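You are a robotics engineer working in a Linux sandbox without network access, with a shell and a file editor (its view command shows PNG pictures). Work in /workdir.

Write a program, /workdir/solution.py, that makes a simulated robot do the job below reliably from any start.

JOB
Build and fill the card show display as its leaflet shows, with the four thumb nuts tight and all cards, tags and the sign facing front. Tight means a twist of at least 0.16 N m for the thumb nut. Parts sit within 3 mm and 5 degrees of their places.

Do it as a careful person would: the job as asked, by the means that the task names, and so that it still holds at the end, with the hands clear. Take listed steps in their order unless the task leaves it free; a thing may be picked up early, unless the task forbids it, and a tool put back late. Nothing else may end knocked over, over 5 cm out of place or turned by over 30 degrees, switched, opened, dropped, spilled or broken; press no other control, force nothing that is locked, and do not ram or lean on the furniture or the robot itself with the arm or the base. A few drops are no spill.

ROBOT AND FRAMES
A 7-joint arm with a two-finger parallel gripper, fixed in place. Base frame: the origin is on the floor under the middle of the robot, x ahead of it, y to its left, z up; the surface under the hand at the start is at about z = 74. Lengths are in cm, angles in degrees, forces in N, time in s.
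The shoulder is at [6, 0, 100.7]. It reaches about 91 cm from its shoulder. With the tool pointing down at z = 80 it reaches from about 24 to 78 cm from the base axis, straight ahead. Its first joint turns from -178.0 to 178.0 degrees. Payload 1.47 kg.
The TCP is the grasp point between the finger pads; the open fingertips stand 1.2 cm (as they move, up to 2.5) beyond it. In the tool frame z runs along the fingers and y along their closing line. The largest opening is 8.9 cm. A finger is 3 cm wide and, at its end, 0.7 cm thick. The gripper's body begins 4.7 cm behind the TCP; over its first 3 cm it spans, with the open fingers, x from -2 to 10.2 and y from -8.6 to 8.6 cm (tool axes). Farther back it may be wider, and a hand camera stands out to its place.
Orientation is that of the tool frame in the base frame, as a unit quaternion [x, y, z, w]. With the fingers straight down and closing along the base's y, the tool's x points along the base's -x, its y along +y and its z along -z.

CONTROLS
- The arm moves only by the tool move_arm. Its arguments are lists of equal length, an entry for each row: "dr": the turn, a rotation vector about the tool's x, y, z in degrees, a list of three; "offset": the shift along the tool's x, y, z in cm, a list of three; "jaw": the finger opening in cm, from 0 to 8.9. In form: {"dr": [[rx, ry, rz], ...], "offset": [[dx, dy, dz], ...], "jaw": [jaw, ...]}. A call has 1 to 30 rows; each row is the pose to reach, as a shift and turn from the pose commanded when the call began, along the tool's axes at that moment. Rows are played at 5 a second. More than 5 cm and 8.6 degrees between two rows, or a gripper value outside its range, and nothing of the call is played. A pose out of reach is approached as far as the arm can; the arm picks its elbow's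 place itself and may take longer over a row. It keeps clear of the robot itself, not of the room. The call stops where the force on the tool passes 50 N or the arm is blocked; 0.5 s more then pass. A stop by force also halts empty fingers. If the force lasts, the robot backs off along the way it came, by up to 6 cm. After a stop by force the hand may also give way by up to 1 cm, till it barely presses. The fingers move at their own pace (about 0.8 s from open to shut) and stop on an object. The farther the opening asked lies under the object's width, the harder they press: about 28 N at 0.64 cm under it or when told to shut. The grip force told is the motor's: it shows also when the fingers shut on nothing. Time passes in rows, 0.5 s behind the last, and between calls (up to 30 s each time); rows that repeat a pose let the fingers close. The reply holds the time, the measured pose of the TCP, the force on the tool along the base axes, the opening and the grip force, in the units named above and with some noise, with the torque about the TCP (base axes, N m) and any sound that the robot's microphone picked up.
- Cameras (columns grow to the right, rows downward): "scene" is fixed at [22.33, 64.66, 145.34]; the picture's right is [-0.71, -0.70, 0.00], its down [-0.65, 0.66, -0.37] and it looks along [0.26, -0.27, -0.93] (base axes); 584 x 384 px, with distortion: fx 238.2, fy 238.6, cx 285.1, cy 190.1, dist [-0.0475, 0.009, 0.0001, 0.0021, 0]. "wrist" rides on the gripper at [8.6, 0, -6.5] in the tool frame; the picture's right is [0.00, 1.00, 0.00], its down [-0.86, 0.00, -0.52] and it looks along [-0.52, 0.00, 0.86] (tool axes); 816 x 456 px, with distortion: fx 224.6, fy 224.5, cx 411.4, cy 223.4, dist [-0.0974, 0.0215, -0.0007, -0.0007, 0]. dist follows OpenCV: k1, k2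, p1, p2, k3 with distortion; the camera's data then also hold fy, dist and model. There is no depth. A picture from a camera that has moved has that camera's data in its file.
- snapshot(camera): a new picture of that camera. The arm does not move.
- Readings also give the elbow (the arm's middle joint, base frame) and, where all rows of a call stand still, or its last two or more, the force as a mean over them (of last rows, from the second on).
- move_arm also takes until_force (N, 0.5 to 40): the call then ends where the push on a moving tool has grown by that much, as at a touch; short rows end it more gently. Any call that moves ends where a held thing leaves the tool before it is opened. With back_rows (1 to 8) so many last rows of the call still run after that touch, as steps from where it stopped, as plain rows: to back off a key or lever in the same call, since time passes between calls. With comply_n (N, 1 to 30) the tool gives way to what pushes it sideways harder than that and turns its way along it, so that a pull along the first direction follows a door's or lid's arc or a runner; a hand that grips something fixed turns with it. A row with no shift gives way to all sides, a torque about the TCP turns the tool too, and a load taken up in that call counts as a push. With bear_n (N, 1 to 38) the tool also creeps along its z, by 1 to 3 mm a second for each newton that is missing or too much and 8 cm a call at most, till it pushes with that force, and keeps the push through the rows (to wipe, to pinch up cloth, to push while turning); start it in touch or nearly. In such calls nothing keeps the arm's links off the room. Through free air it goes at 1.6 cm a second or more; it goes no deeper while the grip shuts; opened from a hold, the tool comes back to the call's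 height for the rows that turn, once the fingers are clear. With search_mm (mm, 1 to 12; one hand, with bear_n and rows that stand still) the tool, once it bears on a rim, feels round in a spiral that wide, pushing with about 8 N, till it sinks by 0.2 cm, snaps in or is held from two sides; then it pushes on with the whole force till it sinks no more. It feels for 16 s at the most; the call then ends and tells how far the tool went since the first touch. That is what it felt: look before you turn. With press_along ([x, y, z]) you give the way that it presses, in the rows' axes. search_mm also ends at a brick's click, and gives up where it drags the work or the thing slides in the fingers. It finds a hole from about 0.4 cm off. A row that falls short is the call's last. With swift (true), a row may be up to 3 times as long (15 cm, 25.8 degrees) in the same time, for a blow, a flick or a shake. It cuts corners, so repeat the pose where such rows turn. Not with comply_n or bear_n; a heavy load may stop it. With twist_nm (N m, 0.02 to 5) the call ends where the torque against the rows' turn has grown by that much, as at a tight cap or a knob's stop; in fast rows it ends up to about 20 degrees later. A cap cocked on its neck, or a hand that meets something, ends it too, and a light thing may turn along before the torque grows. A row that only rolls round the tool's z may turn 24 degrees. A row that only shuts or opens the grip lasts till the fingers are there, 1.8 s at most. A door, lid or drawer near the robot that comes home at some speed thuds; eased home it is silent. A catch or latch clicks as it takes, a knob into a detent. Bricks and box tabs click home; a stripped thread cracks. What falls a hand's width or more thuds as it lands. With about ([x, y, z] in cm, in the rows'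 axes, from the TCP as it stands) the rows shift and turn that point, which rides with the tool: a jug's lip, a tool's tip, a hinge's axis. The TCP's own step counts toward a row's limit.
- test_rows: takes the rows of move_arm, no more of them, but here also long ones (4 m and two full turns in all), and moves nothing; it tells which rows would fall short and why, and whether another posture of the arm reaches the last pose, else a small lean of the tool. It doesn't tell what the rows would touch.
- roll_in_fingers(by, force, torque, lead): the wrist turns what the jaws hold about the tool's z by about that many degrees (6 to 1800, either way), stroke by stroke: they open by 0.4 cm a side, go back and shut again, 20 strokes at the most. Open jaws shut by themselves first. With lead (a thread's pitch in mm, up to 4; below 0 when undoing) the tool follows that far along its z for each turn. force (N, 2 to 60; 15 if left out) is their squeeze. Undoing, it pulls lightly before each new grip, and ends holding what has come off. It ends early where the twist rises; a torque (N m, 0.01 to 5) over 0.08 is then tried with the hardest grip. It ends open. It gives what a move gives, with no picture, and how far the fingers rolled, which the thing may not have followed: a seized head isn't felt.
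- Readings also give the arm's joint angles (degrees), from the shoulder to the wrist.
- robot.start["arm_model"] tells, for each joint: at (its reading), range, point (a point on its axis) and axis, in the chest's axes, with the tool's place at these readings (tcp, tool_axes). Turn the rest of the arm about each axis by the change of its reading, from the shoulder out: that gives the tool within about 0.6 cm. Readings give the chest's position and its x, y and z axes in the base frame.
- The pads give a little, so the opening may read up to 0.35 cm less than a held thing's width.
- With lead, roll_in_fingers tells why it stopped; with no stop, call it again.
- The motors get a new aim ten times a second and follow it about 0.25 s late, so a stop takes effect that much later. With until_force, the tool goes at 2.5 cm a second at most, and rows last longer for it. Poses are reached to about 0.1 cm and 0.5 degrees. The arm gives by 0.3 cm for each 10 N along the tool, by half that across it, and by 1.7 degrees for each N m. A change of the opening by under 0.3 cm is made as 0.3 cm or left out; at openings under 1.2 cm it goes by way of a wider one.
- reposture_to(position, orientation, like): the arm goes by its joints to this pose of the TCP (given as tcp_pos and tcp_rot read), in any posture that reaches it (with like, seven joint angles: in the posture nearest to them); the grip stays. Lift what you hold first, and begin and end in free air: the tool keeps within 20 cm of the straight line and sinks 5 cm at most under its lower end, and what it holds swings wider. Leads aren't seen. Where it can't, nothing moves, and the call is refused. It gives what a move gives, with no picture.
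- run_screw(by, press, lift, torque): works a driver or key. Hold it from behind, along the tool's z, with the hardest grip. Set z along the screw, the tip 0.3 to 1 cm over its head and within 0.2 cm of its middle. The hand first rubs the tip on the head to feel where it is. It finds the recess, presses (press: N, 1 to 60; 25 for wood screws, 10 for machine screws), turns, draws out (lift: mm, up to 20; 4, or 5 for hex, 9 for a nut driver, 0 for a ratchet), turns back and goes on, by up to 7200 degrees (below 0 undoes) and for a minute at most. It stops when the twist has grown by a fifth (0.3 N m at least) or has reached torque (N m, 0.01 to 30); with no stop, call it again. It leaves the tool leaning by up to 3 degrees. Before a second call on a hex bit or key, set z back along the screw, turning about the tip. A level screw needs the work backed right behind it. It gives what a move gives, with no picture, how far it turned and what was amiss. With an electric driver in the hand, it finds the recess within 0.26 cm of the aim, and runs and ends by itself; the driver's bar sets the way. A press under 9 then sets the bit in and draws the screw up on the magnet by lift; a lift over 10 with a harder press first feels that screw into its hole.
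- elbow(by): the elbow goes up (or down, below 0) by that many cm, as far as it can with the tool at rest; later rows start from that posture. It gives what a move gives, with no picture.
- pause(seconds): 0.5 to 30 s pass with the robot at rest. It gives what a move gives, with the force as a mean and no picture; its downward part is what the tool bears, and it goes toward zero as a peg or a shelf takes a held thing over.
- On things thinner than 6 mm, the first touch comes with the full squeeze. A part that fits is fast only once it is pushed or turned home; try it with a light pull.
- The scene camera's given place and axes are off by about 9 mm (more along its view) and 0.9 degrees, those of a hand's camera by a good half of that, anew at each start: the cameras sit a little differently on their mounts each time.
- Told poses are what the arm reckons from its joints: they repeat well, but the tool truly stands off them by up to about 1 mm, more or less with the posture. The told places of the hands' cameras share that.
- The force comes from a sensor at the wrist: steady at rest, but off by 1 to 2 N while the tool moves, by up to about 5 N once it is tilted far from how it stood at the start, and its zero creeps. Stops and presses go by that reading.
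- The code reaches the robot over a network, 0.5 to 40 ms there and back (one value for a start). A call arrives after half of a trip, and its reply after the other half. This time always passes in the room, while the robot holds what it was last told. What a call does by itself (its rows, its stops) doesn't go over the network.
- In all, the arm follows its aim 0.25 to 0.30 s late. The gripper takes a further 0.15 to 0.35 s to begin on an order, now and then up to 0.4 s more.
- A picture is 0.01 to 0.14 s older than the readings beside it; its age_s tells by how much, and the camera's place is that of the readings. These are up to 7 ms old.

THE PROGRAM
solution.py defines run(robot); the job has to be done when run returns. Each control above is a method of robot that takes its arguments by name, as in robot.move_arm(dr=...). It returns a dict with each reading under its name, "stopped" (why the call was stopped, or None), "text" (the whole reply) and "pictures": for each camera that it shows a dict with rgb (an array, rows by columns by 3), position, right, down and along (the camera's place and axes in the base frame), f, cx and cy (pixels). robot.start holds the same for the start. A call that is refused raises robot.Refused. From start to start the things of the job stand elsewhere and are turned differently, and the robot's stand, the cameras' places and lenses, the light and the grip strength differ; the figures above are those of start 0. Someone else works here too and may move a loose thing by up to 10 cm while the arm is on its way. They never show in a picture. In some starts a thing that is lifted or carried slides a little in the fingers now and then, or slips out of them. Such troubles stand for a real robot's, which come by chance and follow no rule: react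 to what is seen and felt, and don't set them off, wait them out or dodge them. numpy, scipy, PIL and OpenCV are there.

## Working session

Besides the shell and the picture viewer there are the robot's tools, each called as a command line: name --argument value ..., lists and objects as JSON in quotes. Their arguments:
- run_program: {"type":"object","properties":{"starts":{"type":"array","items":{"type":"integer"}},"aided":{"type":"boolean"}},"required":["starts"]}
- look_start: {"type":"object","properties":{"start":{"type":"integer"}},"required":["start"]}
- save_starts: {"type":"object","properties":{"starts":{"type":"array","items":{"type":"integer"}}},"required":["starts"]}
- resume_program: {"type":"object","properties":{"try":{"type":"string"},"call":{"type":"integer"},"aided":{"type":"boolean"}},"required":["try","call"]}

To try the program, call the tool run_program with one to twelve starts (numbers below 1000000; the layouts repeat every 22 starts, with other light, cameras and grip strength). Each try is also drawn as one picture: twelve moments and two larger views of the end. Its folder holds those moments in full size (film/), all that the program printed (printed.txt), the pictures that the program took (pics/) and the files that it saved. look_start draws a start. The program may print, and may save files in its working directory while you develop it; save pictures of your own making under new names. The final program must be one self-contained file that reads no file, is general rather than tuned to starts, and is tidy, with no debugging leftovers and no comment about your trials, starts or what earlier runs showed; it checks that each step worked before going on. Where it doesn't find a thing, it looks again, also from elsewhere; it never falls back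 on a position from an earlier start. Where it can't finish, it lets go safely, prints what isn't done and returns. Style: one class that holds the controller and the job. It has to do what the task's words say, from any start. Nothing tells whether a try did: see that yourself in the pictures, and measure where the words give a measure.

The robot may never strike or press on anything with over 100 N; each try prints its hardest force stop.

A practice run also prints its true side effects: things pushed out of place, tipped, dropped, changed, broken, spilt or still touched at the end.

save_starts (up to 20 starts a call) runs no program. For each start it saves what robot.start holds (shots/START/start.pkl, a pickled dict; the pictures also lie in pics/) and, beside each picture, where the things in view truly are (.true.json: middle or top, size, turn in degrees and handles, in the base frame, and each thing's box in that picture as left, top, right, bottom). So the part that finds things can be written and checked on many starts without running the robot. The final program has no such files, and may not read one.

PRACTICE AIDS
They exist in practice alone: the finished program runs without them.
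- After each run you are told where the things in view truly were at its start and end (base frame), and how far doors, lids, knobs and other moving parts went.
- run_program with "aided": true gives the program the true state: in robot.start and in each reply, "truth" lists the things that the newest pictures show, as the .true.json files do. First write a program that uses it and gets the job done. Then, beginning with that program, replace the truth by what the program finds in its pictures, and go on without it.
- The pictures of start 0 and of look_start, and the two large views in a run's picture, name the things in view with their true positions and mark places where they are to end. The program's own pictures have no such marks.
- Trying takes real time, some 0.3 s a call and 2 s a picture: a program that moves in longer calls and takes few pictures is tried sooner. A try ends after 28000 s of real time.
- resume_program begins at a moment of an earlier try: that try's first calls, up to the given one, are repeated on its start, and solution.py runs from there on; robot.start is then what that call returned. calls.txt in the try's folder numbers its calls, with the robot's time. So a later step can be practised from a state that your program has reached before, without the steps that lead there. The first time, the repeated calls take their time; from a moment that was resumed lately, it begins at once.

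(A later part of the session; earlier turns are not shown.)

```bash
cd /workdir; cat src/20_shapes.py
```

```text
    # ------------------------------------------------------------------ models
    # An edge sample is a row of: point, direction, the normals of its two faces, the widths of
    # these faces, and 1 where the first face is known to be the brighter side.

    @staticmethod
    def line(start, end, first, second, widths, bright=0.0):
        start, end = np.array(start, float), np.array(end, float)
        length = norm(end - start)
        count = int(np.clip(length / 0.3, 1, 8 + length))
        along = 0.5 + ((np.arange(count) + 0.5) / count - 0.5) * max(0.3, 1.0 - 0.2 / length)
        rest = np.r_[(end - start) / length, first, second, widths, bright]
        return np.c_[start + along[:, None] * (end - start), np.tile(rest, (count, 1))]

    def box_edges(self, low, high):
        corners, size, axes = np.array([low, high], float), np.subtract(high, low), np.eye(3)
        edges = []
        for along, a, b in itertools.product(range(3), (0, 1), (0, 1)):
            i, j = (along + 1) % 3, (along + 2) % 3
            ends = corners.copy()
            ends[:, i], ends[:, j] = corners[a, i], corners[b, j]
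            edges.append(self.line(*ends, axes[i] * (2 * a - 1), axes[j] * (2 * b - 1),
                                   (size[j], size[i])))
        return np.vstack(edges)

    def slot_edges(self, x, y, z, length, width):
        middle, edges = np.array([x, y, z]), []
        for along, across in ((length * X / 2, width * Y / 2), (width * Y / 2, length * X / 2)):
            for side in (across, -across):
                edges.append(self.line(middle + side - along, middle + side + along, Z,
                                       -side / norm(side), (9.0, 9.0), 1.0))
        return np.vstack(edges)

    @staticmethod
    def ring_edges(x, z, radius, count, up=1.0, hole=False):
        angles = np.linspace(0.0, 2 * np.pi, count, endpoint=False)
        out = np.c_[np.cos(angles), np.sin(angles), np.zeros(count)]
        return np.c_[out * radius + [x, 0.0, z], np.cross(Z, out), np.tile(up * Z, (count, 1)),
                     -out if hole else out,
                     np.tile([9.0, 9.0, 1.0] if hole else [radius, 1.0, 0.0], (count, 1))]

    def side_edges(self):
        outline = [(-4.5, 0.0), (-4.5, 3.6), (1.5, 3.6), (1.5, 7.6), (4.5, 7.6), (4.5, 0.0)]
        corners = np.array([(x, 0.0, z) for x, z in outline])
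        runs = np.roll(corners, -1, axis=0) - corners
        lengths = norm(runs, axis=1)
        normals = np.cross(runs, Y) / lengths[:, None]
        edges = []
        for i, corner in enumerate(corners):
            for face in (Y, -Y):
                edges.append(self.line(corner + 0.6 * face, corner + runs[i] + 0.6 * face,
                                       normals[i], face, (1.2, 3.0)))
            if i != 2:
                edges.append(self.line(corner - 0.6 * Y, corner + 0.6 * Y, normals[i],
                                       normals[i - 1], (lengths[i], lengths[i - 1])))
        return np.vstack(edges)

    def make_shapes(self):
        """Each kind's edges, solid boxes and round posts (x, y, z, height, radius)."""
        def block(size, x=0.0, y=0.0, z=0.0):
            return (x - size[0] / 2, y - size[1] / 2, z), (x + size[0] / 2, y + size[1] / 2, z + size[2])

        def shape(boxes, more=(), posts=(), outline=None):
            edges = [self.box_edges(*box) for box in boxes] if outline is None else [outline]
            return SimpleNamespace(edges=np.vstack(edges + list(more)), posts=np.reshape(posts, (-1, 5)),
                                   boxes=np.array(boxes, float))

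        def row(y):
            return [self.slot_edges(x, y, 2.2, length, width)
                    for x, length, width in ((-6.5, 8.14, 0.74), (0.0, 3.54, 0.42), (6.5, 8.14, 0.74))]

        shapes = {kind: shape([block(SIZES[kind])]) for kind in ("card", "tag", "sign")}
        shapes["plinth"] = shape(
            [block(SIZES["plinth"])],
            row(-4.5) + [self.slot_edges(0.0, -8.2, 2.2, 11.14, 0.42)]
            + [self.slot_edges(x, 4.2, 2.2, 1.3, 9.1) for x in (-STUD_SPAN, STUD_SPAN)])
        shapes["rail"] = shape(
            [block(SIZES["rail"])],
            row(0.0) + [self.ring_edges(x, z, 0.37, 12, up, True)
                        for x in (-STUD_SPAN, STUD_SPAN) for z, up in ((2.2, 1.0), (0.0, -1.0))])
        shapes["side"] = shape(
            [block((9.0, 1.2, 3.6)), block((3.0, 1.2, 7.6), 3.0)]
            + [block((0.5, 0.5, STUD_LENGTH), x, z=z) for x, z in STUDS],
            posts=[(x, 0.0, z, STUD_LENGTH, 0.29) for x, z in STUDS], outline=self.side_edges())
        shapes["nut"] = shape(
            [block((1.8, 1.8, 1.0), z=0.5), block((1.15, 1.15, 0.5))],
            [self.ring_edges(0.0, 0.5, 1.25, 28, -1.0), self.ring_edges(0.0, 0.0, 0.8, 20, -1.0),
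             self.ring_edges(0.0, 1.5, 0.3, 14, hole=True), self.ring_edges(0.0, 0.0, 0.3, 14, -1.0, True)],
            posts=[(0.0, 0.0, 0.5, 1.0, 1.25), (0.0, 0.0, 0.0, 0.5, 0.8)],
            outline=self.ring_edges(0.0, 1.5, 1.25, 28))
        board = block((24.0, 30.0, TRAY_TOP))
        shapes["kit tray"] = shape(
            [board] + [block((2.8, 10.6, 1.2), x, y, TRAY_TOP) for x, y in HOLDERS["side"]])
        shapes["card tray"] = shape(
            [board, block((10.0, 27.0, 1.6), -6.2, 0.0, TRAY_TOP),
             block((12.4, 1.9, 1.2), *HOLDERS["sign"][0], TRAY_TOP)]
            + [block((5.0, 1.9, 1.2), x, y, TRAY_TOP) for x, y in HOLDERS["tag"]],
            [self.slot_edges(x, y, TRAY_TOP + 1.6, 8.2, 0.8) for x, y in HOLDERS["card"]])
        shapes["leaflet"] = shape([block((42.4, 0.1, 30.0))])
        return shapes

    @staticmethod
    def fingertip(opening):
        """How far the fingertips stand beyond the TCP; the fingers swing on 5.5 cm links."""
        return np.sqrt(5.5 ** 2 - (opening / 2 - 0.9) ** 2) - 3.0

    def hand_boxes(self, opening):
        """The fingers, their links, the body, the wrist and, last, the camera, in the tool's axes."""
        tip, half = self.fingertip(opening), opening / 2
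        boxes = []
        for wide, thick, back, front in ((1.5, 0.85, tip - 1.9, tip), (1.5, 1.15, tip - 3.9, tip - 1.7),
                                         (1.9, 2.0, tip - 5.6, tip - 3.8), (1.9, 3.2, -5.0, tip - 5.2),
                                         (1.5, min(5.1, 8.6 - half), -7.7, -3.7)):
            boxes.append(((-wide, half, back), (wide, half + thick, front)))
            boxes.append(((-wide, -half - thick, back), (wide, -half, front)))
        return np.array(boxes + [((-2.0, -4.0, -7.0), (4.0, 4.0, -4.7)),
                                 ((-3.9, -5.6, -15.0), (3.9, 5.6, -6.9)),
                                 ((-4.8, -4.8, -29.0), (4.8, 4.8, -15.0)),
                                 ((4.0, -2.8, -11.0), (10.6, 2.8, -4.7))])

    def fingers(self, view):
        """The outline of the open fingers, as a thing; they are darker than what lies behind."""
        origin, edges = np.array([0.0, view.opening / 2, self.fingertip(view.opening)]), []
        for (start, end, outward), side in itertools.product(FINGER_EDGES, ((1, 1, 1), (1, -1, 1))):
            edges.append(self.line((origin + start) * side, (origin + end) * side, X,
                                   np.multiply(outward, side), (9.0, 9.0), -1.0))
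        shape = SimpleNamespace(edges=np.vstack(edges), posts=[], boxes=None)
        return SimpleNamespace(shape=shape, pose=view.tool)

    def new_thing(self, kind, pose, name=None):
        return SimpleNamespace(kind=kind, shape=self.shapes[kind], pose=pose, name=name,
                               carrier=None, members=(), loose=False)

    def probe(self, thing):
        """A stand-in for a thing, to try poses with."""
        return SimpleNamespace(**{**vars(thing), "members": (thing, *thing.members)})

    def carried(self, thing):
        """All that a thing carries, directly or not."""
        parts = [t for t in self.standing() if t.carrier is thing]
        return parts + [other for part in parts for other in self.carried(part)]

    def joined(self, placed):
        """One shape from some (shape, pose) pairs that stand square to each other."""
        edges, boxes, posts = [], [], []
        for shape, pose in placed:
            turned = (shape.edges[:, 3:12].reshape(-1, 3, 3) @ pose[:3, :3].T).reshape(-1, 9)
            edges.append(np.c_[self.carry(pose, shape.edges[:, :3]), turned, shape.edges[:, 12:]])
            boxes.append(np.sort(self.carry(pose, shape.boxes), axis=1))
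            posts.append(np.c_[self.carry(pose, shape.posts[:, :3]), shape.posts[:, 3:]])
        return SimpleNamespace(edges=np.vstack(edges), boxes=np.vstack(boxes), posts=np.vstack(posts))

    def group(self, thing, parts):
        """A thing and some parts on it, as one rigid thing."""
        whole = self.new_thing(thing.kind, thing.pose)
        whole.members = [thing] + parts
        whole.shape = self.joined([(member.shape, inv(thing.pose) @ member.pose) for member in whole.members])
        return whole

    def stood(self, kind, **turn):
        """The pose, so turned, in which a kind of part stands over the origin."""
        pose = self.pose(**turn)
        points = self.carry(pose, self.shapes[kind].edges[:, :3])
        return self.shifted(pose, -np.r_[(points.min(0) + points.max(0))[:2] / 2, points[:, 2].min()])

    def relocate(self, thing, pose):
        """Gives a thing a new pose; what it carries goes along."""
        for part in self.carried(thing):
            part.pose = pose @ inv(thing.pose) @ part.pose
        thing.pose = pose

    def add_thing(self, thing, name=None):
        self.things.append(thing)
        if name:
            thing.name = name
            self.named[name] = thing
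        return thing

    def standing(self, *but):
        """The things that are neither in the hand nor lost."""
        return [t for t in self.things if all(t is not other for other in (self.held, self.lost, *but))]

    def solids(self, placed):
        """Middles, axes and half sizes of the boxes of some (boxes, pose) pairs."""
        middles = np.vstack([self.carry(pose, boxes.mean(1)) for boxes, pose in placed])
        axes = np.vstack([np.tile(pose[:3, :3], (len(boxes), 1, 1)) for boxes, pose in placed])
        halves = np.vstack([(boxes[:, 1] - boxes[:, 0]) / 2 for boxes, _ in placed])
        return middles, axes, halves

    def gaps(self, tools, placed, world):
        """For each tool pose, the least gap between boxes that ride with it and boxes that stand."""
        own, (middle, axes, half) = self.solids(placed), self.solids(world)
        gaps = []
        for tool in tools:
            own_axes = tool[:3, :3] @ own[1]
            apart = middle[None] - self.carry(tool, own[0])[:, None]
            cosines = np.abs(own_axes.transpose(0, 2, 1)[:, None] @ axes[None])
            first = np.abs(apart @ own_axes) - own[2][:, None] - (cosines * half[:, None]).sum(3)
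            second = (np.abs(apart.transpose(1, 0, 2) @ axes).transpose(1, 0, 2) - half
                      - (cosines * own[2][:, None, :, None]).sum(2))
            gaps.append(np.maximum(first.max(2), second.max(2)).min())
        return np.array(gaps)

    def world(self, *but):
        """The boxes and poses of the table and of the things that stand."""
        slab = np.array([((-150.0, -150.0, -9.0), (150.0, 150.0, 0.0))])
        return [(t.shape.boxes, t.pose) for t in self.standing(*but)] + [(slab, self.pose(z=self.table))]

    def clearance(self, tools, opening, load=None, but=()):
        """The least gap between the hand with its load (boxes, grip) and the known things."""
        return self.gaps(tools, [(self.hand_boxes(opening), np.eye(4))] + ([load] if load else []), self.world(*but))
```

```bash
cd /workdir; cat src/40_vision.py
```

```text
    # ------------------------------------------------------------------ pictures

    def look(self):
        """A picture of the hand camera, taken at rest."""
        self.call("pause", seconds=0.5)
        return self.make_view(self.call("snapshot", camera="wrist")["pictures"]["wrist"])

    def make_view(self, picture):
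        told = self.pose(*picture["position"])
        told[:3, :3] = Rotation.from_matrix(
            np.transpose([picture[axis] for axis in ("right", "down", "along")])).as_matrix()
        image = cv2.GaussianBlur(np.asarray(picture["rgb"], np.float32), (0, 0), 0.6)
        grain = np.median(norm(image[1:, ::4] - image[:-1, ::4], axis=2))
        return SimpleNamespace(
            told=told, image=image, faint=max(4.0, 2.2 * grain), edge_maps={},
            focal=np.array([picture["f"], picture.get("fy", picture["f"])]),
            middle=np.array([picture["cx"], picture["cy"]]) - 0.5, dist=picture.get("dist", np.zeros(5)),
            tool=self.tool(), opening=self.opening(), held=self.held, grip=self.grip)

    def camera(self, view):
        return view.told @ self.mount_error

    def project(self, view, points):
        """Pixels of points; those beside or behind the camera land far outside the picture."""
        local = self.carry(inv(self.camera(view)), points)
        depth = np.maximum(local[..., 2], 1e-6)
        x, y = local[..., 0] / depth, local[..., 1] / depth
        k1, k2, p1, p2, k3 = view.dist
        r2 = np.minimum(x * x + y * y, 5.0)
        scale = 1.0 + r2 * (k1 + r2 * (k2 + r2 * k3))
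        bent = np.stack([x * scale + 2 * p1 * x * y + p2 * (r2 + 2 * x * x),
                         y * scale + p1 * (r2 + 2 * y * y) + 2 * p2 * x * y], -1)
        return np.where((r2 < 5.0)[..., None], bent * view.focal + view.middle, -1e4)

    @staticmethod
    def sample(image, pixels):
        pixels = np.asarray(pixels, np.float32)
        return cv2.remap(image, pixels[..., 0], pixels[..., 1], cv2.INTER_LINEAR)

    def hidden(self, view, points, thing):
        """Which points the hand, the thing itself or other known things hide."""
        placed = [(self.hand_boxes(view.opening)[:-1], view.tool), (thing.shape.boxes, thing.pose)]
        placed += [(t.shape.boxes, view.tool @ view.grip if t is view.held else t.pose)
                   for t in self.things if all(t is not own for own in (thing, self.lost, *thing.members))]
        middle, axes, half = self.solids(placed)
        half = half - 0.03
        half[:len(placed[0][0])] += [0.15, 0.06, 0.15]
        eye = np.einsum("bki,bk->bi", axes, self.camera(view)[:3, 3] - middle)[:, None]
        rays = (points[None] - middle[:, None]) @ axes - eye
        rays[np.abs(rays) < 1e-9] = 1e-9
        near, far = (-half[:, None] - eye) / rays, (half[:, None] - eye) / rays
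        enter, leave = np.minimum(near, far).max(2), np.maximum(near, far).min(2)
        return ((enter < leave) & (enter < 1.0) & (enter > 0.0)).any(0)

    def seen_edges(self, thing, view):
        """A thing's edge samples that a view shows: points, pixels, normals and bright sides."""
        eye = self.carry(inv(thing.pose), self.camera(view)[:3, 3])
        edges = [thing.shape.edges]
        for *foot, height, radius in thing.shape.posts:
            toward = (eye - foot) * [1.0, 1.0, 0.0]
            span = max(norm(toward), 1.01 * radius)
            toward, cosine = toward / span, radius / span
            for side in (1.0, -1.0):
                rim = foot + radius * (cosine * toward
                                       + side * np.sqrt(1 - cosine ** 2) * np.cross(Z, toward))
                edges.append(self.line(rim, rim + height * Z, toward, -toward, (9.0, 9.0)))
        edges = np.vstack(edges)
        sight = eye - edges[:, :3]
        span = norm(sight, axis=1)
        facing = np.c_[(sight * edges[:, 6:9]).sum(1), (sight * edges[:, 9:12]).sum(1)] / span[:, None]
        thin = (facing * edges[:, 12:14]).min(1) * view.focal[0] / span < 2.5
        endwise = np.abs((sight * edges[:, 3:6]).sum(1)) / span > 0.985
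        edges = edges[(facing.max(1) > 0.02) & ~((facing.min(1) > 0.0) & thin) & ~endwise]
        points = self.carry(thing.pose, edges[:, :3])
        pixels = self.project(view, points)
        keep = ((pixels > 4.0) & (pixels < np.array(view.image.shape[1::-1]) - 5.0)).all(1)
        if thing.shape.boxes is not None:
            keep[keep] = ~self.hidden(view, points[keep], thing)
        edges, points, pixels = edges[keep], points[keep], pixels[keep]
        along = self.project(view, points + 0.01 * edges[:, 3:6] @ thing.pose[:3, :3].T) - pixels
        normals = along[:, ::-1] * [-1.0, 1.0] / np.maximum(norm(along, axis=1), 1e-9)[:, None]
        outward = self.project(view, points + 0.01 * edges[:, 9:12] @ thing.pose[:3, :3].T) - pixels
        return points, pixels, normals, -np.sign((outward * normals).sum(1)) * edges[:, 14]

    def nearest_edges(self, view, pixels, normals, bright, radius):
        """How far along each normal the picture has an edge, and that edge's contrast."""
        steps = np.arange(-radius - 1.0, radius + 1.01, 0.25)
        lines = pixels[:, None] + steps[None, :, None] * normals[:, None]
        along = (normals[:, ::-1] * [-1.0, 1.0])[:, None]
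        profiles = sum(self.sample(view.image, lines + k * along) for k in (-1.0, 0.0, 1.0)) / 3.0
        slopes, steps = profiles[:, 4:] - profiles[:, :-4], steps[2:-2]
        contrast = norm(slopes, axis=2) * (slopes.sum(2) * bright[:, None] >= 0.0)
        inner = contrast[:, 1:-1]
        peaks = inner * ((inner >= contrast[:, 2:]) & (inner > contrast[:, :-2]))
        best = (np.sqrt(peaks) * np.exp(-0.85 * (steps[1:-1] / radius) ** 2)).argmax(1)
        index = np.arange(len(best))
        before, peak, after = (contrast[index, best + k] for k in range(3))
        nudge = np.clip(0.5 * (before - after) / np.minimum(before - 2 * peak + after, -1e-6), -0.5, 0.5)
        return steps[best + 1] + 0.25 * nudge, peaks[index, best]

    @staticmethod
    def edge_field(image, faint, blur):
        """Edge strength (at most 1) and doubled edge direction, as two channels."""
        gx, gy = (cv2.Sobel(image, cv2.CV_32F, *order, scale=0.125) for order in ((1, 0), (0, 1)))
        xx, yy, xy = (cv2.GaussianBlur(product.sum(2), (0, 0), 0.7) for product in (gx * gx, gy * gy, gx * gy))
        field = np.dstack([xx - yy, 2 * xy]) / (xx + yy + (1.5 * faint) ** 2)[..., None]
        return cv2.GaussianBlur(field.astype(np.float32), (0, 0), blur)

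    # ------------------------------------------------------------------ fitting

    def sweep(self, thing, views, reach, count, about=None, blur=1.0):
        """Moves a thing to the best pose on a grid of shifts and turns of the frame about."""
        about = thing.pose if about is None else about
        grid = [np.linspace(-r, r, n) if r else [0.0] for r, n in zip(reach, count)]
        steps = np.stack(np.meshgrid(*grid, indexing="ij"), -1).reshape(-1, 6)
        moves = about @ self.twists(steps) @ inv(about)
        score, total = np.zeros(len(moves)), 1
        for view in views:
            points, _, normals, _ = self.seen_edges(thing, view)
            skip = 1 + len(points) // 150
            points, normals = points[::skip], normals[::skip]
            if blur not in view.edge_maps:
                view.edge_maps[blur] = self.edge_field(view.image, view.faint, blur)
            doubled = np.c_[normals[:, 0] ** 2 - normals[:, 1] ** 2, 2 * normals.prod(1)]
            total += len(points)
            for first in range(0, len(moves) * bool(len(points)), 2000):
                part = moves[first:first + 2000]
                moved = points @ part[:, :3, :3].transpose(0, 2, 1) + part[:, None, :3, 3]
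                found = self.sample(view.edge_maps[blur], self.project(view, moved))
                score[first:first + 2000] += (found * doubled).sum((1, 2))
        score = score / total - 0.01 * norm(steps / np.maximum(reach, 1e-6), axis=1)
        thing.pose = moves[score.argmax()] @ thing.pose

    def fit(self, thing, views, spread, about=None, radii=(2.5, 1.5, 1.5), calibrate=False):
        """Fits a thing's pose to its edges; spread is how far it may be off in the frame about.

        With calibrate, the camera's place on its mount is fitted along, at last to the fingers too.
        """
        about = thing.pose.copy() if about is None else about
        spread = np.r_[spread, [0.5] * 3 * calibrate, [0.3] * 3 * calibrate]
        first_pose, first_error, state = thing.pose, self.mount_error, np.zeros(len(spread))
        for radius in radii:
            slopes, misses, weights = [np.zeros((0, len(state)))], [[]], [[]]
            subjects = [(thing, view) for view in views]
            subjects += [(self.fingers(view), view) for view in views if calibrate and radius < 4.5]
            for subject, view in subjects:
                points, pixels, normals, bright = self.seen_edges(subject, view)
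                if not len(points):
                    continue
                offsets, contrast = self.nearest_edges(view, pixels, normals, bright, radius)
                pull = np.stack([((self.project(view, points + 0.01 * axis) - pixels) * normals).sum(1)
                                 for axis in (X, Y, Z)], 1) / 0.01
                columns = []
                for frame, sign in [(about, subject is thing)] + [(self.camera(view), -1.0)] * calibrate:
                    local, arm = sign * pull @ frame[:3, :3], self.carry(inv(frame), points)
                    columns += [local, np.radians(np.cross(arm, local))]
                slopes.append(np.hstack(columns))
                misses.append(offsets)
                weights.append((contrast > view.faint) * np.minimum(1.0, contrast / 25.0)
                               / (0.6 if subject is thing else 0.3) ** 2)
            slopes, misses, weights = np.vstack(slopes), np.hstack(misses), np.hstack(weights)
            step = np.zeros(len(state))
            for softness in (0.6, 0.35, 0.25):
                trust = weights / (1.0 + ((misses - slopes @ step) / (softness * radius)) ** 2)
                step = np.linalg.solve(slopes.T @ (slopes * trust[:, None]) + np.diag(spread ** -2.0),
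                                       slopes.T @ (trust * misses) - state / spread ** 2)
            state += step
            thing.pose = about @ self.twists(state[:6]) @ inv(about) @ first_pose
            if calibrate:
                self.mount_error = first_error @ self.twists(state[6:])
        return self.support(thing, views)

    def support(self, thing, views, crosswise=False):
        """The share of a thing's visible edges that the pictures bear out.

        With crosswise, only the edges count that fix the thing along its length.
        """
        if crosswise:
            edges, thing = thing.shape.edges, self.probe(thing)
            thing.shape = SimpleNamespace(**{**vars(thing.shape), "edges": edges[np.abs(edges[:, 3]) < 0.7]})
        found, total = 0.0, 0
        for view in views:
            points, pixels, normals, bright = self.seen_edges(thing, view)
            if len(points):
                offsets, contrast = self.nearest_edges(view, pixels, normals, bright, 1.5)
                _, other = self.nearest_edges(view, pixels, normals[:, ::-1] * [-1.0, 1.0], 0.0 * bright, 0.5)
                found += ((np.abs(offsets) < 0.8) & (contrast > np.maximum(view.faint, 1.5 * other))).sum()
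                total += len(points)
        return found / max(total, 5 if crosswise else 20)

    def spots(self, shape, foot, views, middle, radius, turns, cell, count):
        """The likeliest poses of a shape that stands at height foot, from its tops' edges."""
        level = shape.edges[np.abs(shape.edges[:, 5]) < 0.1]
        tops = {top: level[np.abs(level[:, 2] - top) < 0.01]
                for top in (shape.boxes[0, 1, 2], shape.boxes[:, 1, 2].max())}
        tops = {top: edges for top, edges in tops.items() if len(edges)}
        size = fft.next_fast_len(int(2 * (radius + norm(level[:, :2], axis=1).max()) / cell) + 2)
        ticks = (np.arange(2 * size) - size - 0.5) * cell / 2
        spectra = {}
        for (number, view), top in itertools.product(enumerate(views), tops):
            pixels = self.project(view, np.stack(np.broadcast_arrays(
                middle[0] + ticks[None], middle[1] + ticks[:, None], foot + top), -1))
            inside = self.sample(np.ones(view.image.shape[:2], np.float32), pixels) > 0.99
            field = self.edge_field(self.sample(view.image, pixels), view.faint, 1.2)
            field *= cv2.erode(inside.astype(np.uint8), np.ones((9, 9), np.uint8))[..., None]
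            field = cv2.resize(field, (size, size), interpolation=cv2.INTER_AREA)
            spectra[number, top] = fft.fft2(field[..., 0] + 1j * field[..., 1])
        best, best_turn = np.full((size, size), -1.0), np.zeros((size, size))
        for turn in turns:
            turned, templates = self.pose(yaw=turn)[:2, :2].T, {}
            for top, edges in tops.items():
                cells = np.rint(edges[:, :2] @ turned / cell).astype(int) % size
                template = np.zeros((size, size), np.complex64)
                np.add.at(template, (cells[:, 1], cells[:, 0]), -((edges[:, 3:5] @ turned) @ [1, 1j]) ** 2)
                templates[top] = np.conj(fft.fft2(template))
            for number in range(len(views)):
                score = fft.ifft2(sum(spectra[number, top] * templates[top] for top in tops)).real
                best_turn[score > best] = turn
                best = np.maximum(best, score)
        ticks = (np.arange(size) - size / 2) * cell
        best[np.hypot(ticks[None], ticks[:, None]) > radius] = -1.0
        poses = []
        for _ in range(count):
            row, column = np.unravel_index(best.argmax(), best.shape)
            poses.append(self.pose(middle[0] + ticks[column], middle[1] + ticks[row], foot,
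                                   best_turn[row, column]))
            best[np.hypot(ticks[None] - ticks[column], ticks[:, None] - ticks[row]) < 5 * cell] = -1.0
        return poses

    def settle(self, thing, views, slack=0.6, turn=3.0):
        """Refits an upright thing that is within slack and turn of where it is thought to be."""
        count = 2 * int(np.ceil(slack / 0.15)) + 1
        self.sweep(thing, views, (slack, slack, 0, 0, 0, turn), (count, count, 1, 1, 1, 2 * int(turn) + 1))
        return self.fit(thing, views, (0.3, 0.3, 0.04, 0.1, 0.1, 2.0))
```

```bash
cd /workdir; cat src/50_find.py
```

```text
    # ------------------------------------------------------------------ finding things

    def overhead(self, bearing, distance=50.0):
        return self.hand(self.around(bearing, distance, SURVEY_HEIGHT), bearing + 180.0, 25.0)

    def survey(self, shift=0.0):
        """Pictures of the whole table from above."""
        views = []
        for bearing in (25.0, 70.0, -20.0):
            self.travel(self.overhead(bearing + shift, 50.0 - abs(shift) / 3.0))
            views.append(self.look())
        return views

    def best_view(self, thing, views):
        return max(views, key=lambda view: len(self.seen_edges(thing, view)[0])
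                   / norm(self.camera(view)[:3, 3] - thing.pose[:3, 3]))

    def holder_slots(self, kind):
        """The tray whose holders take a kind of part, and the parts' poses on it."""
        return ("kit tray" if kind == "side" else "card tray",
                [self.pose(x, y, TRAY_TOP, 90.0 * (kind == "side")) for x, y in HOLDERS.get(kind, [])])

    def stock(self, station):
        """The parts that stand in a tray's holders at first."""
        return [self.new_thing(kind, station.pose @ slot) for kind in HOLDERS
                for tray, slots in [self.holder_slots(kind)] for slot in slots if tray == station.kind]

    def locate(self, whole, views, middle, radius):
        """The pose of the plinth or a tray with all it carries, or None."""
        found = []

        def weigh(pose):
            whole.pose = pose
            view = self.best_view(whole, views)
            self.settle(whole, [view], 0.9)
            found.append((self.fit(whole, [view], (0.5, 0.5, 0.5, 0.7, 0.7, 2.0)), len(found), whole.pose))

        others = [self.named[kind] for kind in STATIONS if kind in self.named and kind != whole.kind]
        for pose in self.spots(whole.shape, self.table, views, middle, radius, range(0, 360, 4), 0.4, 6):
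            if all(norm(pose[:2, 3] - other.pose[:2, 3]) > 18.0 for other in others):
                weigh(pose)
                weigh(pose @ self.pose(yaw=180.0))
        if found and whole.kind == "card tray":
            likeliest = max(found)[2]
            for slots in (-2, -1, 1, 2):
                weigh(likeliest @ self.pose(y=4.6 * slots))
        self.log("station", whole.kind, np.sort([f[0] for f in found])[::-1][:5])
        if not found or max(found)[0] < (0.7 if len(whole.members) == 1 else 0.5):
            return None
        return self.level(max(found)[2], self.table)

    def search(self, station):
        """Finds the plinth or a tray anew, first close by where it was and then farther out."""
        self.log("SEARCH", station.name)
        point = station.pose[:3, 3]
        for radius, distance, turns in ((14.0, 32.0, (-60.0, 60.0)), (30.0, 38.0, (0.0, 120.0, -120.0))):
            views = [self.view_of(point, distance, turn, 10.0) for turn in turns]
            pose = self.locate(self.group(station, self.carried(station)), views, point, radius)
            if pose is not None:
                return self.relocate(station, pose)
        raise RuntimeError(f"the {station.name} can't be found")

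    def level(self, pose, height):
        return self.pose(*pose[:2, 3], height, self.yaw_of(pose))

    def find_leaflet(self, views):
        """The leaflet leans back behind the work; it matters as an obstacle."""
        trays = [self.named[kind].pose for kind in ("card tray", "kit tray")]
        middle, row = (trays[0][:3, 3] + trays[1][:3, 3]) / 2, trays[1][:3, 3] - trays[0][:3, 3]
        foot = self.pose(*middle, np.degrees(np.arctan2(row[1], row[0]))) @ self.pose(y=17.0)
        leaflet = self.new_thing("leaflet", foot @ self.pose(roll=-LEAFLET_LEAN))
        self.sweep(leaflet, views, (24.0, 14.0, 0, 0, 0, 24.0), (49, 29, 1, 1, 1, 17), foot, 2.5)
        foot = self.level(leaflet.pose, self.table)
        self.sweep(leaflet, views, (1.5, 1.5, 0, 0, 0, 3.0), (11, 11, 1, 1, 1, 7), foot)
        support = self.fit(leaflet, views, (1.0, 1.0, 0.3, 3.0, 0.3, 2.0), foot)
        self.log("leaflet", support, self.between(self.pose(*middle, self.yaw_of(trays[1])), leaflet.pose))
        return leaflet

    def vantage(self, point, distance, turn=0.0, tilt=20.0):
        """A free tool pose whose camera looks at point; with turn 0 it faces the robot."""
        tool = self.hand(point, self.bearing(self.pose(*point)) + 180.0 + turn, tilt)
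        camera = tool @ self.mount
        tool = self.within_reach(self.shifted(tool, point - distance * camera[:3, 2] - camera[:3, 3]))
        while self.distance(tool) < 26.0 or self.stretch(tool) < ARM_FOLD:
            tool = self.shifted(tool, 0.05 * (tool[:3, 3] - self.shoulder) * [1.0, 1.0, 0.0])
        while tool[2, 3] < SURVEY_HEIGHT and self.clearance([tool], self.jaw, self.load())[0] < 3.0:
            tool = self.within_reach(self.shifted(tool, Z))
        return tool

    def view_of(self, point, distance, turn=0.0, tilt=20.0):
        self.travel(self.vantage(point, distance, turn, tilt))
        return self.look()

    def sights(self, thing, count):
        """Pictures of a thing from some directions, all different, that show much of it."""
        point, options = self.carry(thing.pose, thing.shape.boxes.mean((0, 1))), []
        for turn, tilt in itertools.product(range(-135, 136, 15), (0.0, 25.0)):
            tool = self.vantage(point, 17.0 + SIZES[thing.kind][2] / 2, turn, tilt)
            view = SimpleNamespace(**{**vars(self.view), "told": tool @ self.mount, "tool": tool, "opening": self.jaw})
            sight = view.told[:3, 3] - point
            options.append((len(self.seen_edges(thing, view)[0]) / norm(sight), turn, sight / norm(sight), tool))
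        chosen = []
        for option in sorted(options, key=lambda option: -option[0]):
            if len(chosen) < count and all(norm(option[2] - other[2]) > 0.3 for other in chosen):
                chosen.append(option)
        views = []
        for *_, tool in sorted(chosen, key=lambda option: option[1]):
            self.travel(tool)
            views.append(self.look())
        return views

    def calibrate(self, overviews):
        """Finds how the camera sits on its mount, from views of the plinth from all sides."""
        plinth, spread = self.named["plinth"], (1.0, 1.0, 0.05, 0.1, 0.1, 2.0)
        for _ in range(3):
            views = [self.view_of(plinth.pose[:3, 3], *angle) for angle in (
                (24.0, -125.0, 15.0), (21.0, -45.0, 0.0), (27.0, 45.0, 32.0), (22.0, 125.0, 10.0))]
            self.mount_error = np.eye(4)
            self.settle(plinth, views[-1:], 1.5)
            plinth.pose = self.level(plinth.pose, self.table)
            self.fit(plinth, views, spread, radii=(12.0, 8.0, 5.0, 3.0, 2.0, 1.5), calibrate=True)
            self.fit(plinth, views + overviews, spread, radii=(4.0, 4.0, 3.0, 2.0, 1.5, 1.5), calibrate=True)
            supports = [self.support(plinth, [view]) for view in views + [self.best_view(plinth, overviews)]]
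            self.log("calibrate", np.array(supports), self.between(np.eye(4), self.mount_error), plinth.pose[:3, 3])
            if np.median(supports) > 0.75 and min(supports) > 0.5:
                self.table = plinth.pose[2, 3]
                for thing in self.standing(plinth):
                    thing.pose = self.shifted(thing.pose, (self.table - TABLE) * Z)
                return
            self.search(plinth)
            overviews = self.survey()
        raise RuntimeError("the camera can't be calibrated on the plinth")

    def is_new(self, part, known):
        """Whether a part that is seen is other than all of some known things."""
        alike = [(thing.shape.boxes, thing.pose) for thing in known if thing.kind == part.kind]
        return not alike or self.gaps([part.pose], [(part.shape.boxes, np.eye(4))], alike)[0] > -min(SIZES[part.kind]) / 3.0

    def loose_parts(self, kind, views, middle, radius, count, roll=0.0):
        """The rails or nuts that lie about middle, rolled over that far, best first."""
        lying, found = self.stood(kind, roll=roll), []
        shape = self.joined([(self.shapes[kind], lying)])
        turns, cell = (range(0, 180, 3), 0.3) if kind == "rail" else ([0.0], 0.15)
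        for foot in (self.table + TRAY_TOP, self.table):
            for pose in self.spots(shape, foot, views, middle, radius, turns, cell, 2 * count + 2):
                thing = self.new_thing(kind, pose @ lying)
                found.append((self.refit(thing, views, rough=True), len(found), thing))
        parts = []
        self.log("loose", kind, np.sort([f[0] for f in found])[::-1][:12])
        for support, _, thing in sorted(found, reverse=True):
            if kind == "nut" and abs(thing.pose[2, 3] - self.ground(thing.pose)) > 0.4:
                continue
            if support > 0.55 and self.is_new(thing, parts + self.standing()):
                parts.append(thing)
        return parts[:count]

    def ground(self, pose):
        """The height of the tray or the table under a pose."""
        for kind in ("kit tray", "card tray"):
            if (np.abs(self.between(self.named[kind].pose, pose)[:2]) < (12.0, 15.0)).all():
                return self.table + TRAY_TOP
        return self.table

    def refit(self, thing, views, rough=False):
        """Fits a loose part anew; a rail may lie askew on the tray's rim."""
        if thing.kind == "rail" and thing.carrier is None:
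            top = thing.pose @ self.pose(z=2.2)
            if rough:
                self.sweep(thing, views, (0.6, 0.6, 0.6, 0, 3.0, 2.0), (5, 7, 5, 1, 5, 5), top)
                self.sweep(thing, views, (0, 0.2, 0.2, 15.0, 0, 0), (1, 5, 5, 11, 1, 1), thing.pose @ self.pose(z=2.2))
            return self.fit(thing, views, (0.4, 0.4, 0.3, 5.0, 1.5, 2.0) if rough else (0.3, 0.3, 0.1, 1.0, 0.3, 1.0),
                            radii=(3.0, 2.5, 1.5, 1.5))
        if thing.kind == "rail" or thing.kind == "nut" and thing.pose[2, 2] > 0.99:
            return self.settle(thing, views, 0.6 if rough else 0.3, 0.0 if thing.kind == "nut" else 2.0)
        return self.fit(thing, views, (0.1, 0.1, 0.03, 0.3, 0.3, 1.0),
                        self.pose(*self.carry(thing.pose, self.weight_point(thing))))

    def colour(self, thing, views):
        """The colour along a card's or a tag's top and upper rim."""
        length, thickness, height = SIZES[thing.kind]
        points = self.carry(thing.pose, np.array([(x * length, y * thickness, height - drop)
                                                  for x in np.linspace(-0.4, 0.4, 9)
                                                  for y, drop in ((0.0, 0.0), (-0.5, 0.2))]))
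        return np.median(np.vstack([self.sample(view.image, self.project(view, points[None]))[0]
                                    for view in views]), axis=0)

    def name_by_colour(self, views):
        for kind in ("card", "tag"):
            parts = [t for t in self.things if t.kind == kind]
            names = [name for name in COLOURS if name.endswith(kind)]
            seen, known = np.array([self.colour(p, views) for p in parts]), np.array([COLOURS[n] for n in names])
            for i, j in zip(*linear_sum_assignment(norm(self.hue(seen)[:, None] - self.hue(known), axis=2))):
                parts[i].name = names[j]
            self.log("colours", [p.name for p in parts])

    def take_stock(self, kind):
        """Looks at a tray from close by."""
        tray = self.named[kind]
        for _ in range(3):
            views = [self.view_of(tray.pose[:3, 3] + 3.0 * Z, 31.0, turn, 10.0) for turn in (-65.0, 65.0)]
            if self.align(tray, views, 1.2):
                return views
            self.search(tray)
        raise RuntimeError(f"the {kind} isn't where it is seen")

    def align(self, station, views, slack=0.45):
        """Refits the plinth or a tray with what stands firm on it; tells whether it is where it was."""
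        self.relocate(station, self.level(station.pose, self.table))
        whole = self.group(station, [part for part in self.carried(station)
                                     if station.kind != "plinth" or part.kind in ("side", "rail", "nut")])
        self.settle(whole, views, slack, 2.0)
        support = self.fit(whole, views, (0.2, 0.2, 0.1, 0.1, 0.1, 1.0), radii=(1.5, 1.5))
        self.log("  align", station.name, support, self.support(whole, views, True), self.between(station.pose, whole.pose))
        if support > 0.45:
            self.relocate(station, whole.pose)
        return support > 0.45

    def explore(self):
        """Finds the plinth, the trays and every part."""
        self.unwind(25.0)
        for shift in (0.0, 20.0, -20.0):
            views = self.survey(shift)
            for kind in [kind for kind in STATIONS if kind not in self.named]:
                station = self.new_thing(kind, np.eye(4))
                station.pose = self.locate(self.group(station, self.stock(station)), views,
                                           self.around(30.0, 28.0, 0.0), 72.0)
                if station.pose is not None:
                    self.add_thing(station, kind)
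            if len(self.named) == 3:
                break
        else:
            raise RuntimeError("the plinth and the two trays weren't all found")
        for kind in ("card tray", "kit tray"):
            for part in self.stock(self.named[kind]):
                self.add_thing(part).carrier = self.named[kind]
        self.add_thing(self.find_leaflet(views))
        self.calibrate(views)
        self.name_by_colour(self.take_stock("card tray"))
        views = self.take_stock("kit tray")
        for kind, count in (("rail", 2), ("nut", 4)):
            for part in self.loose_parts(kind, views, self.named["kit tray"].pose[:3, 3], 24.0, count):
                self.add_thing(part)
                self.log(kind, self.support(part, views), self.between(self.named["kit tray"].pose, part.pose), part.pose[:3, 3])
```

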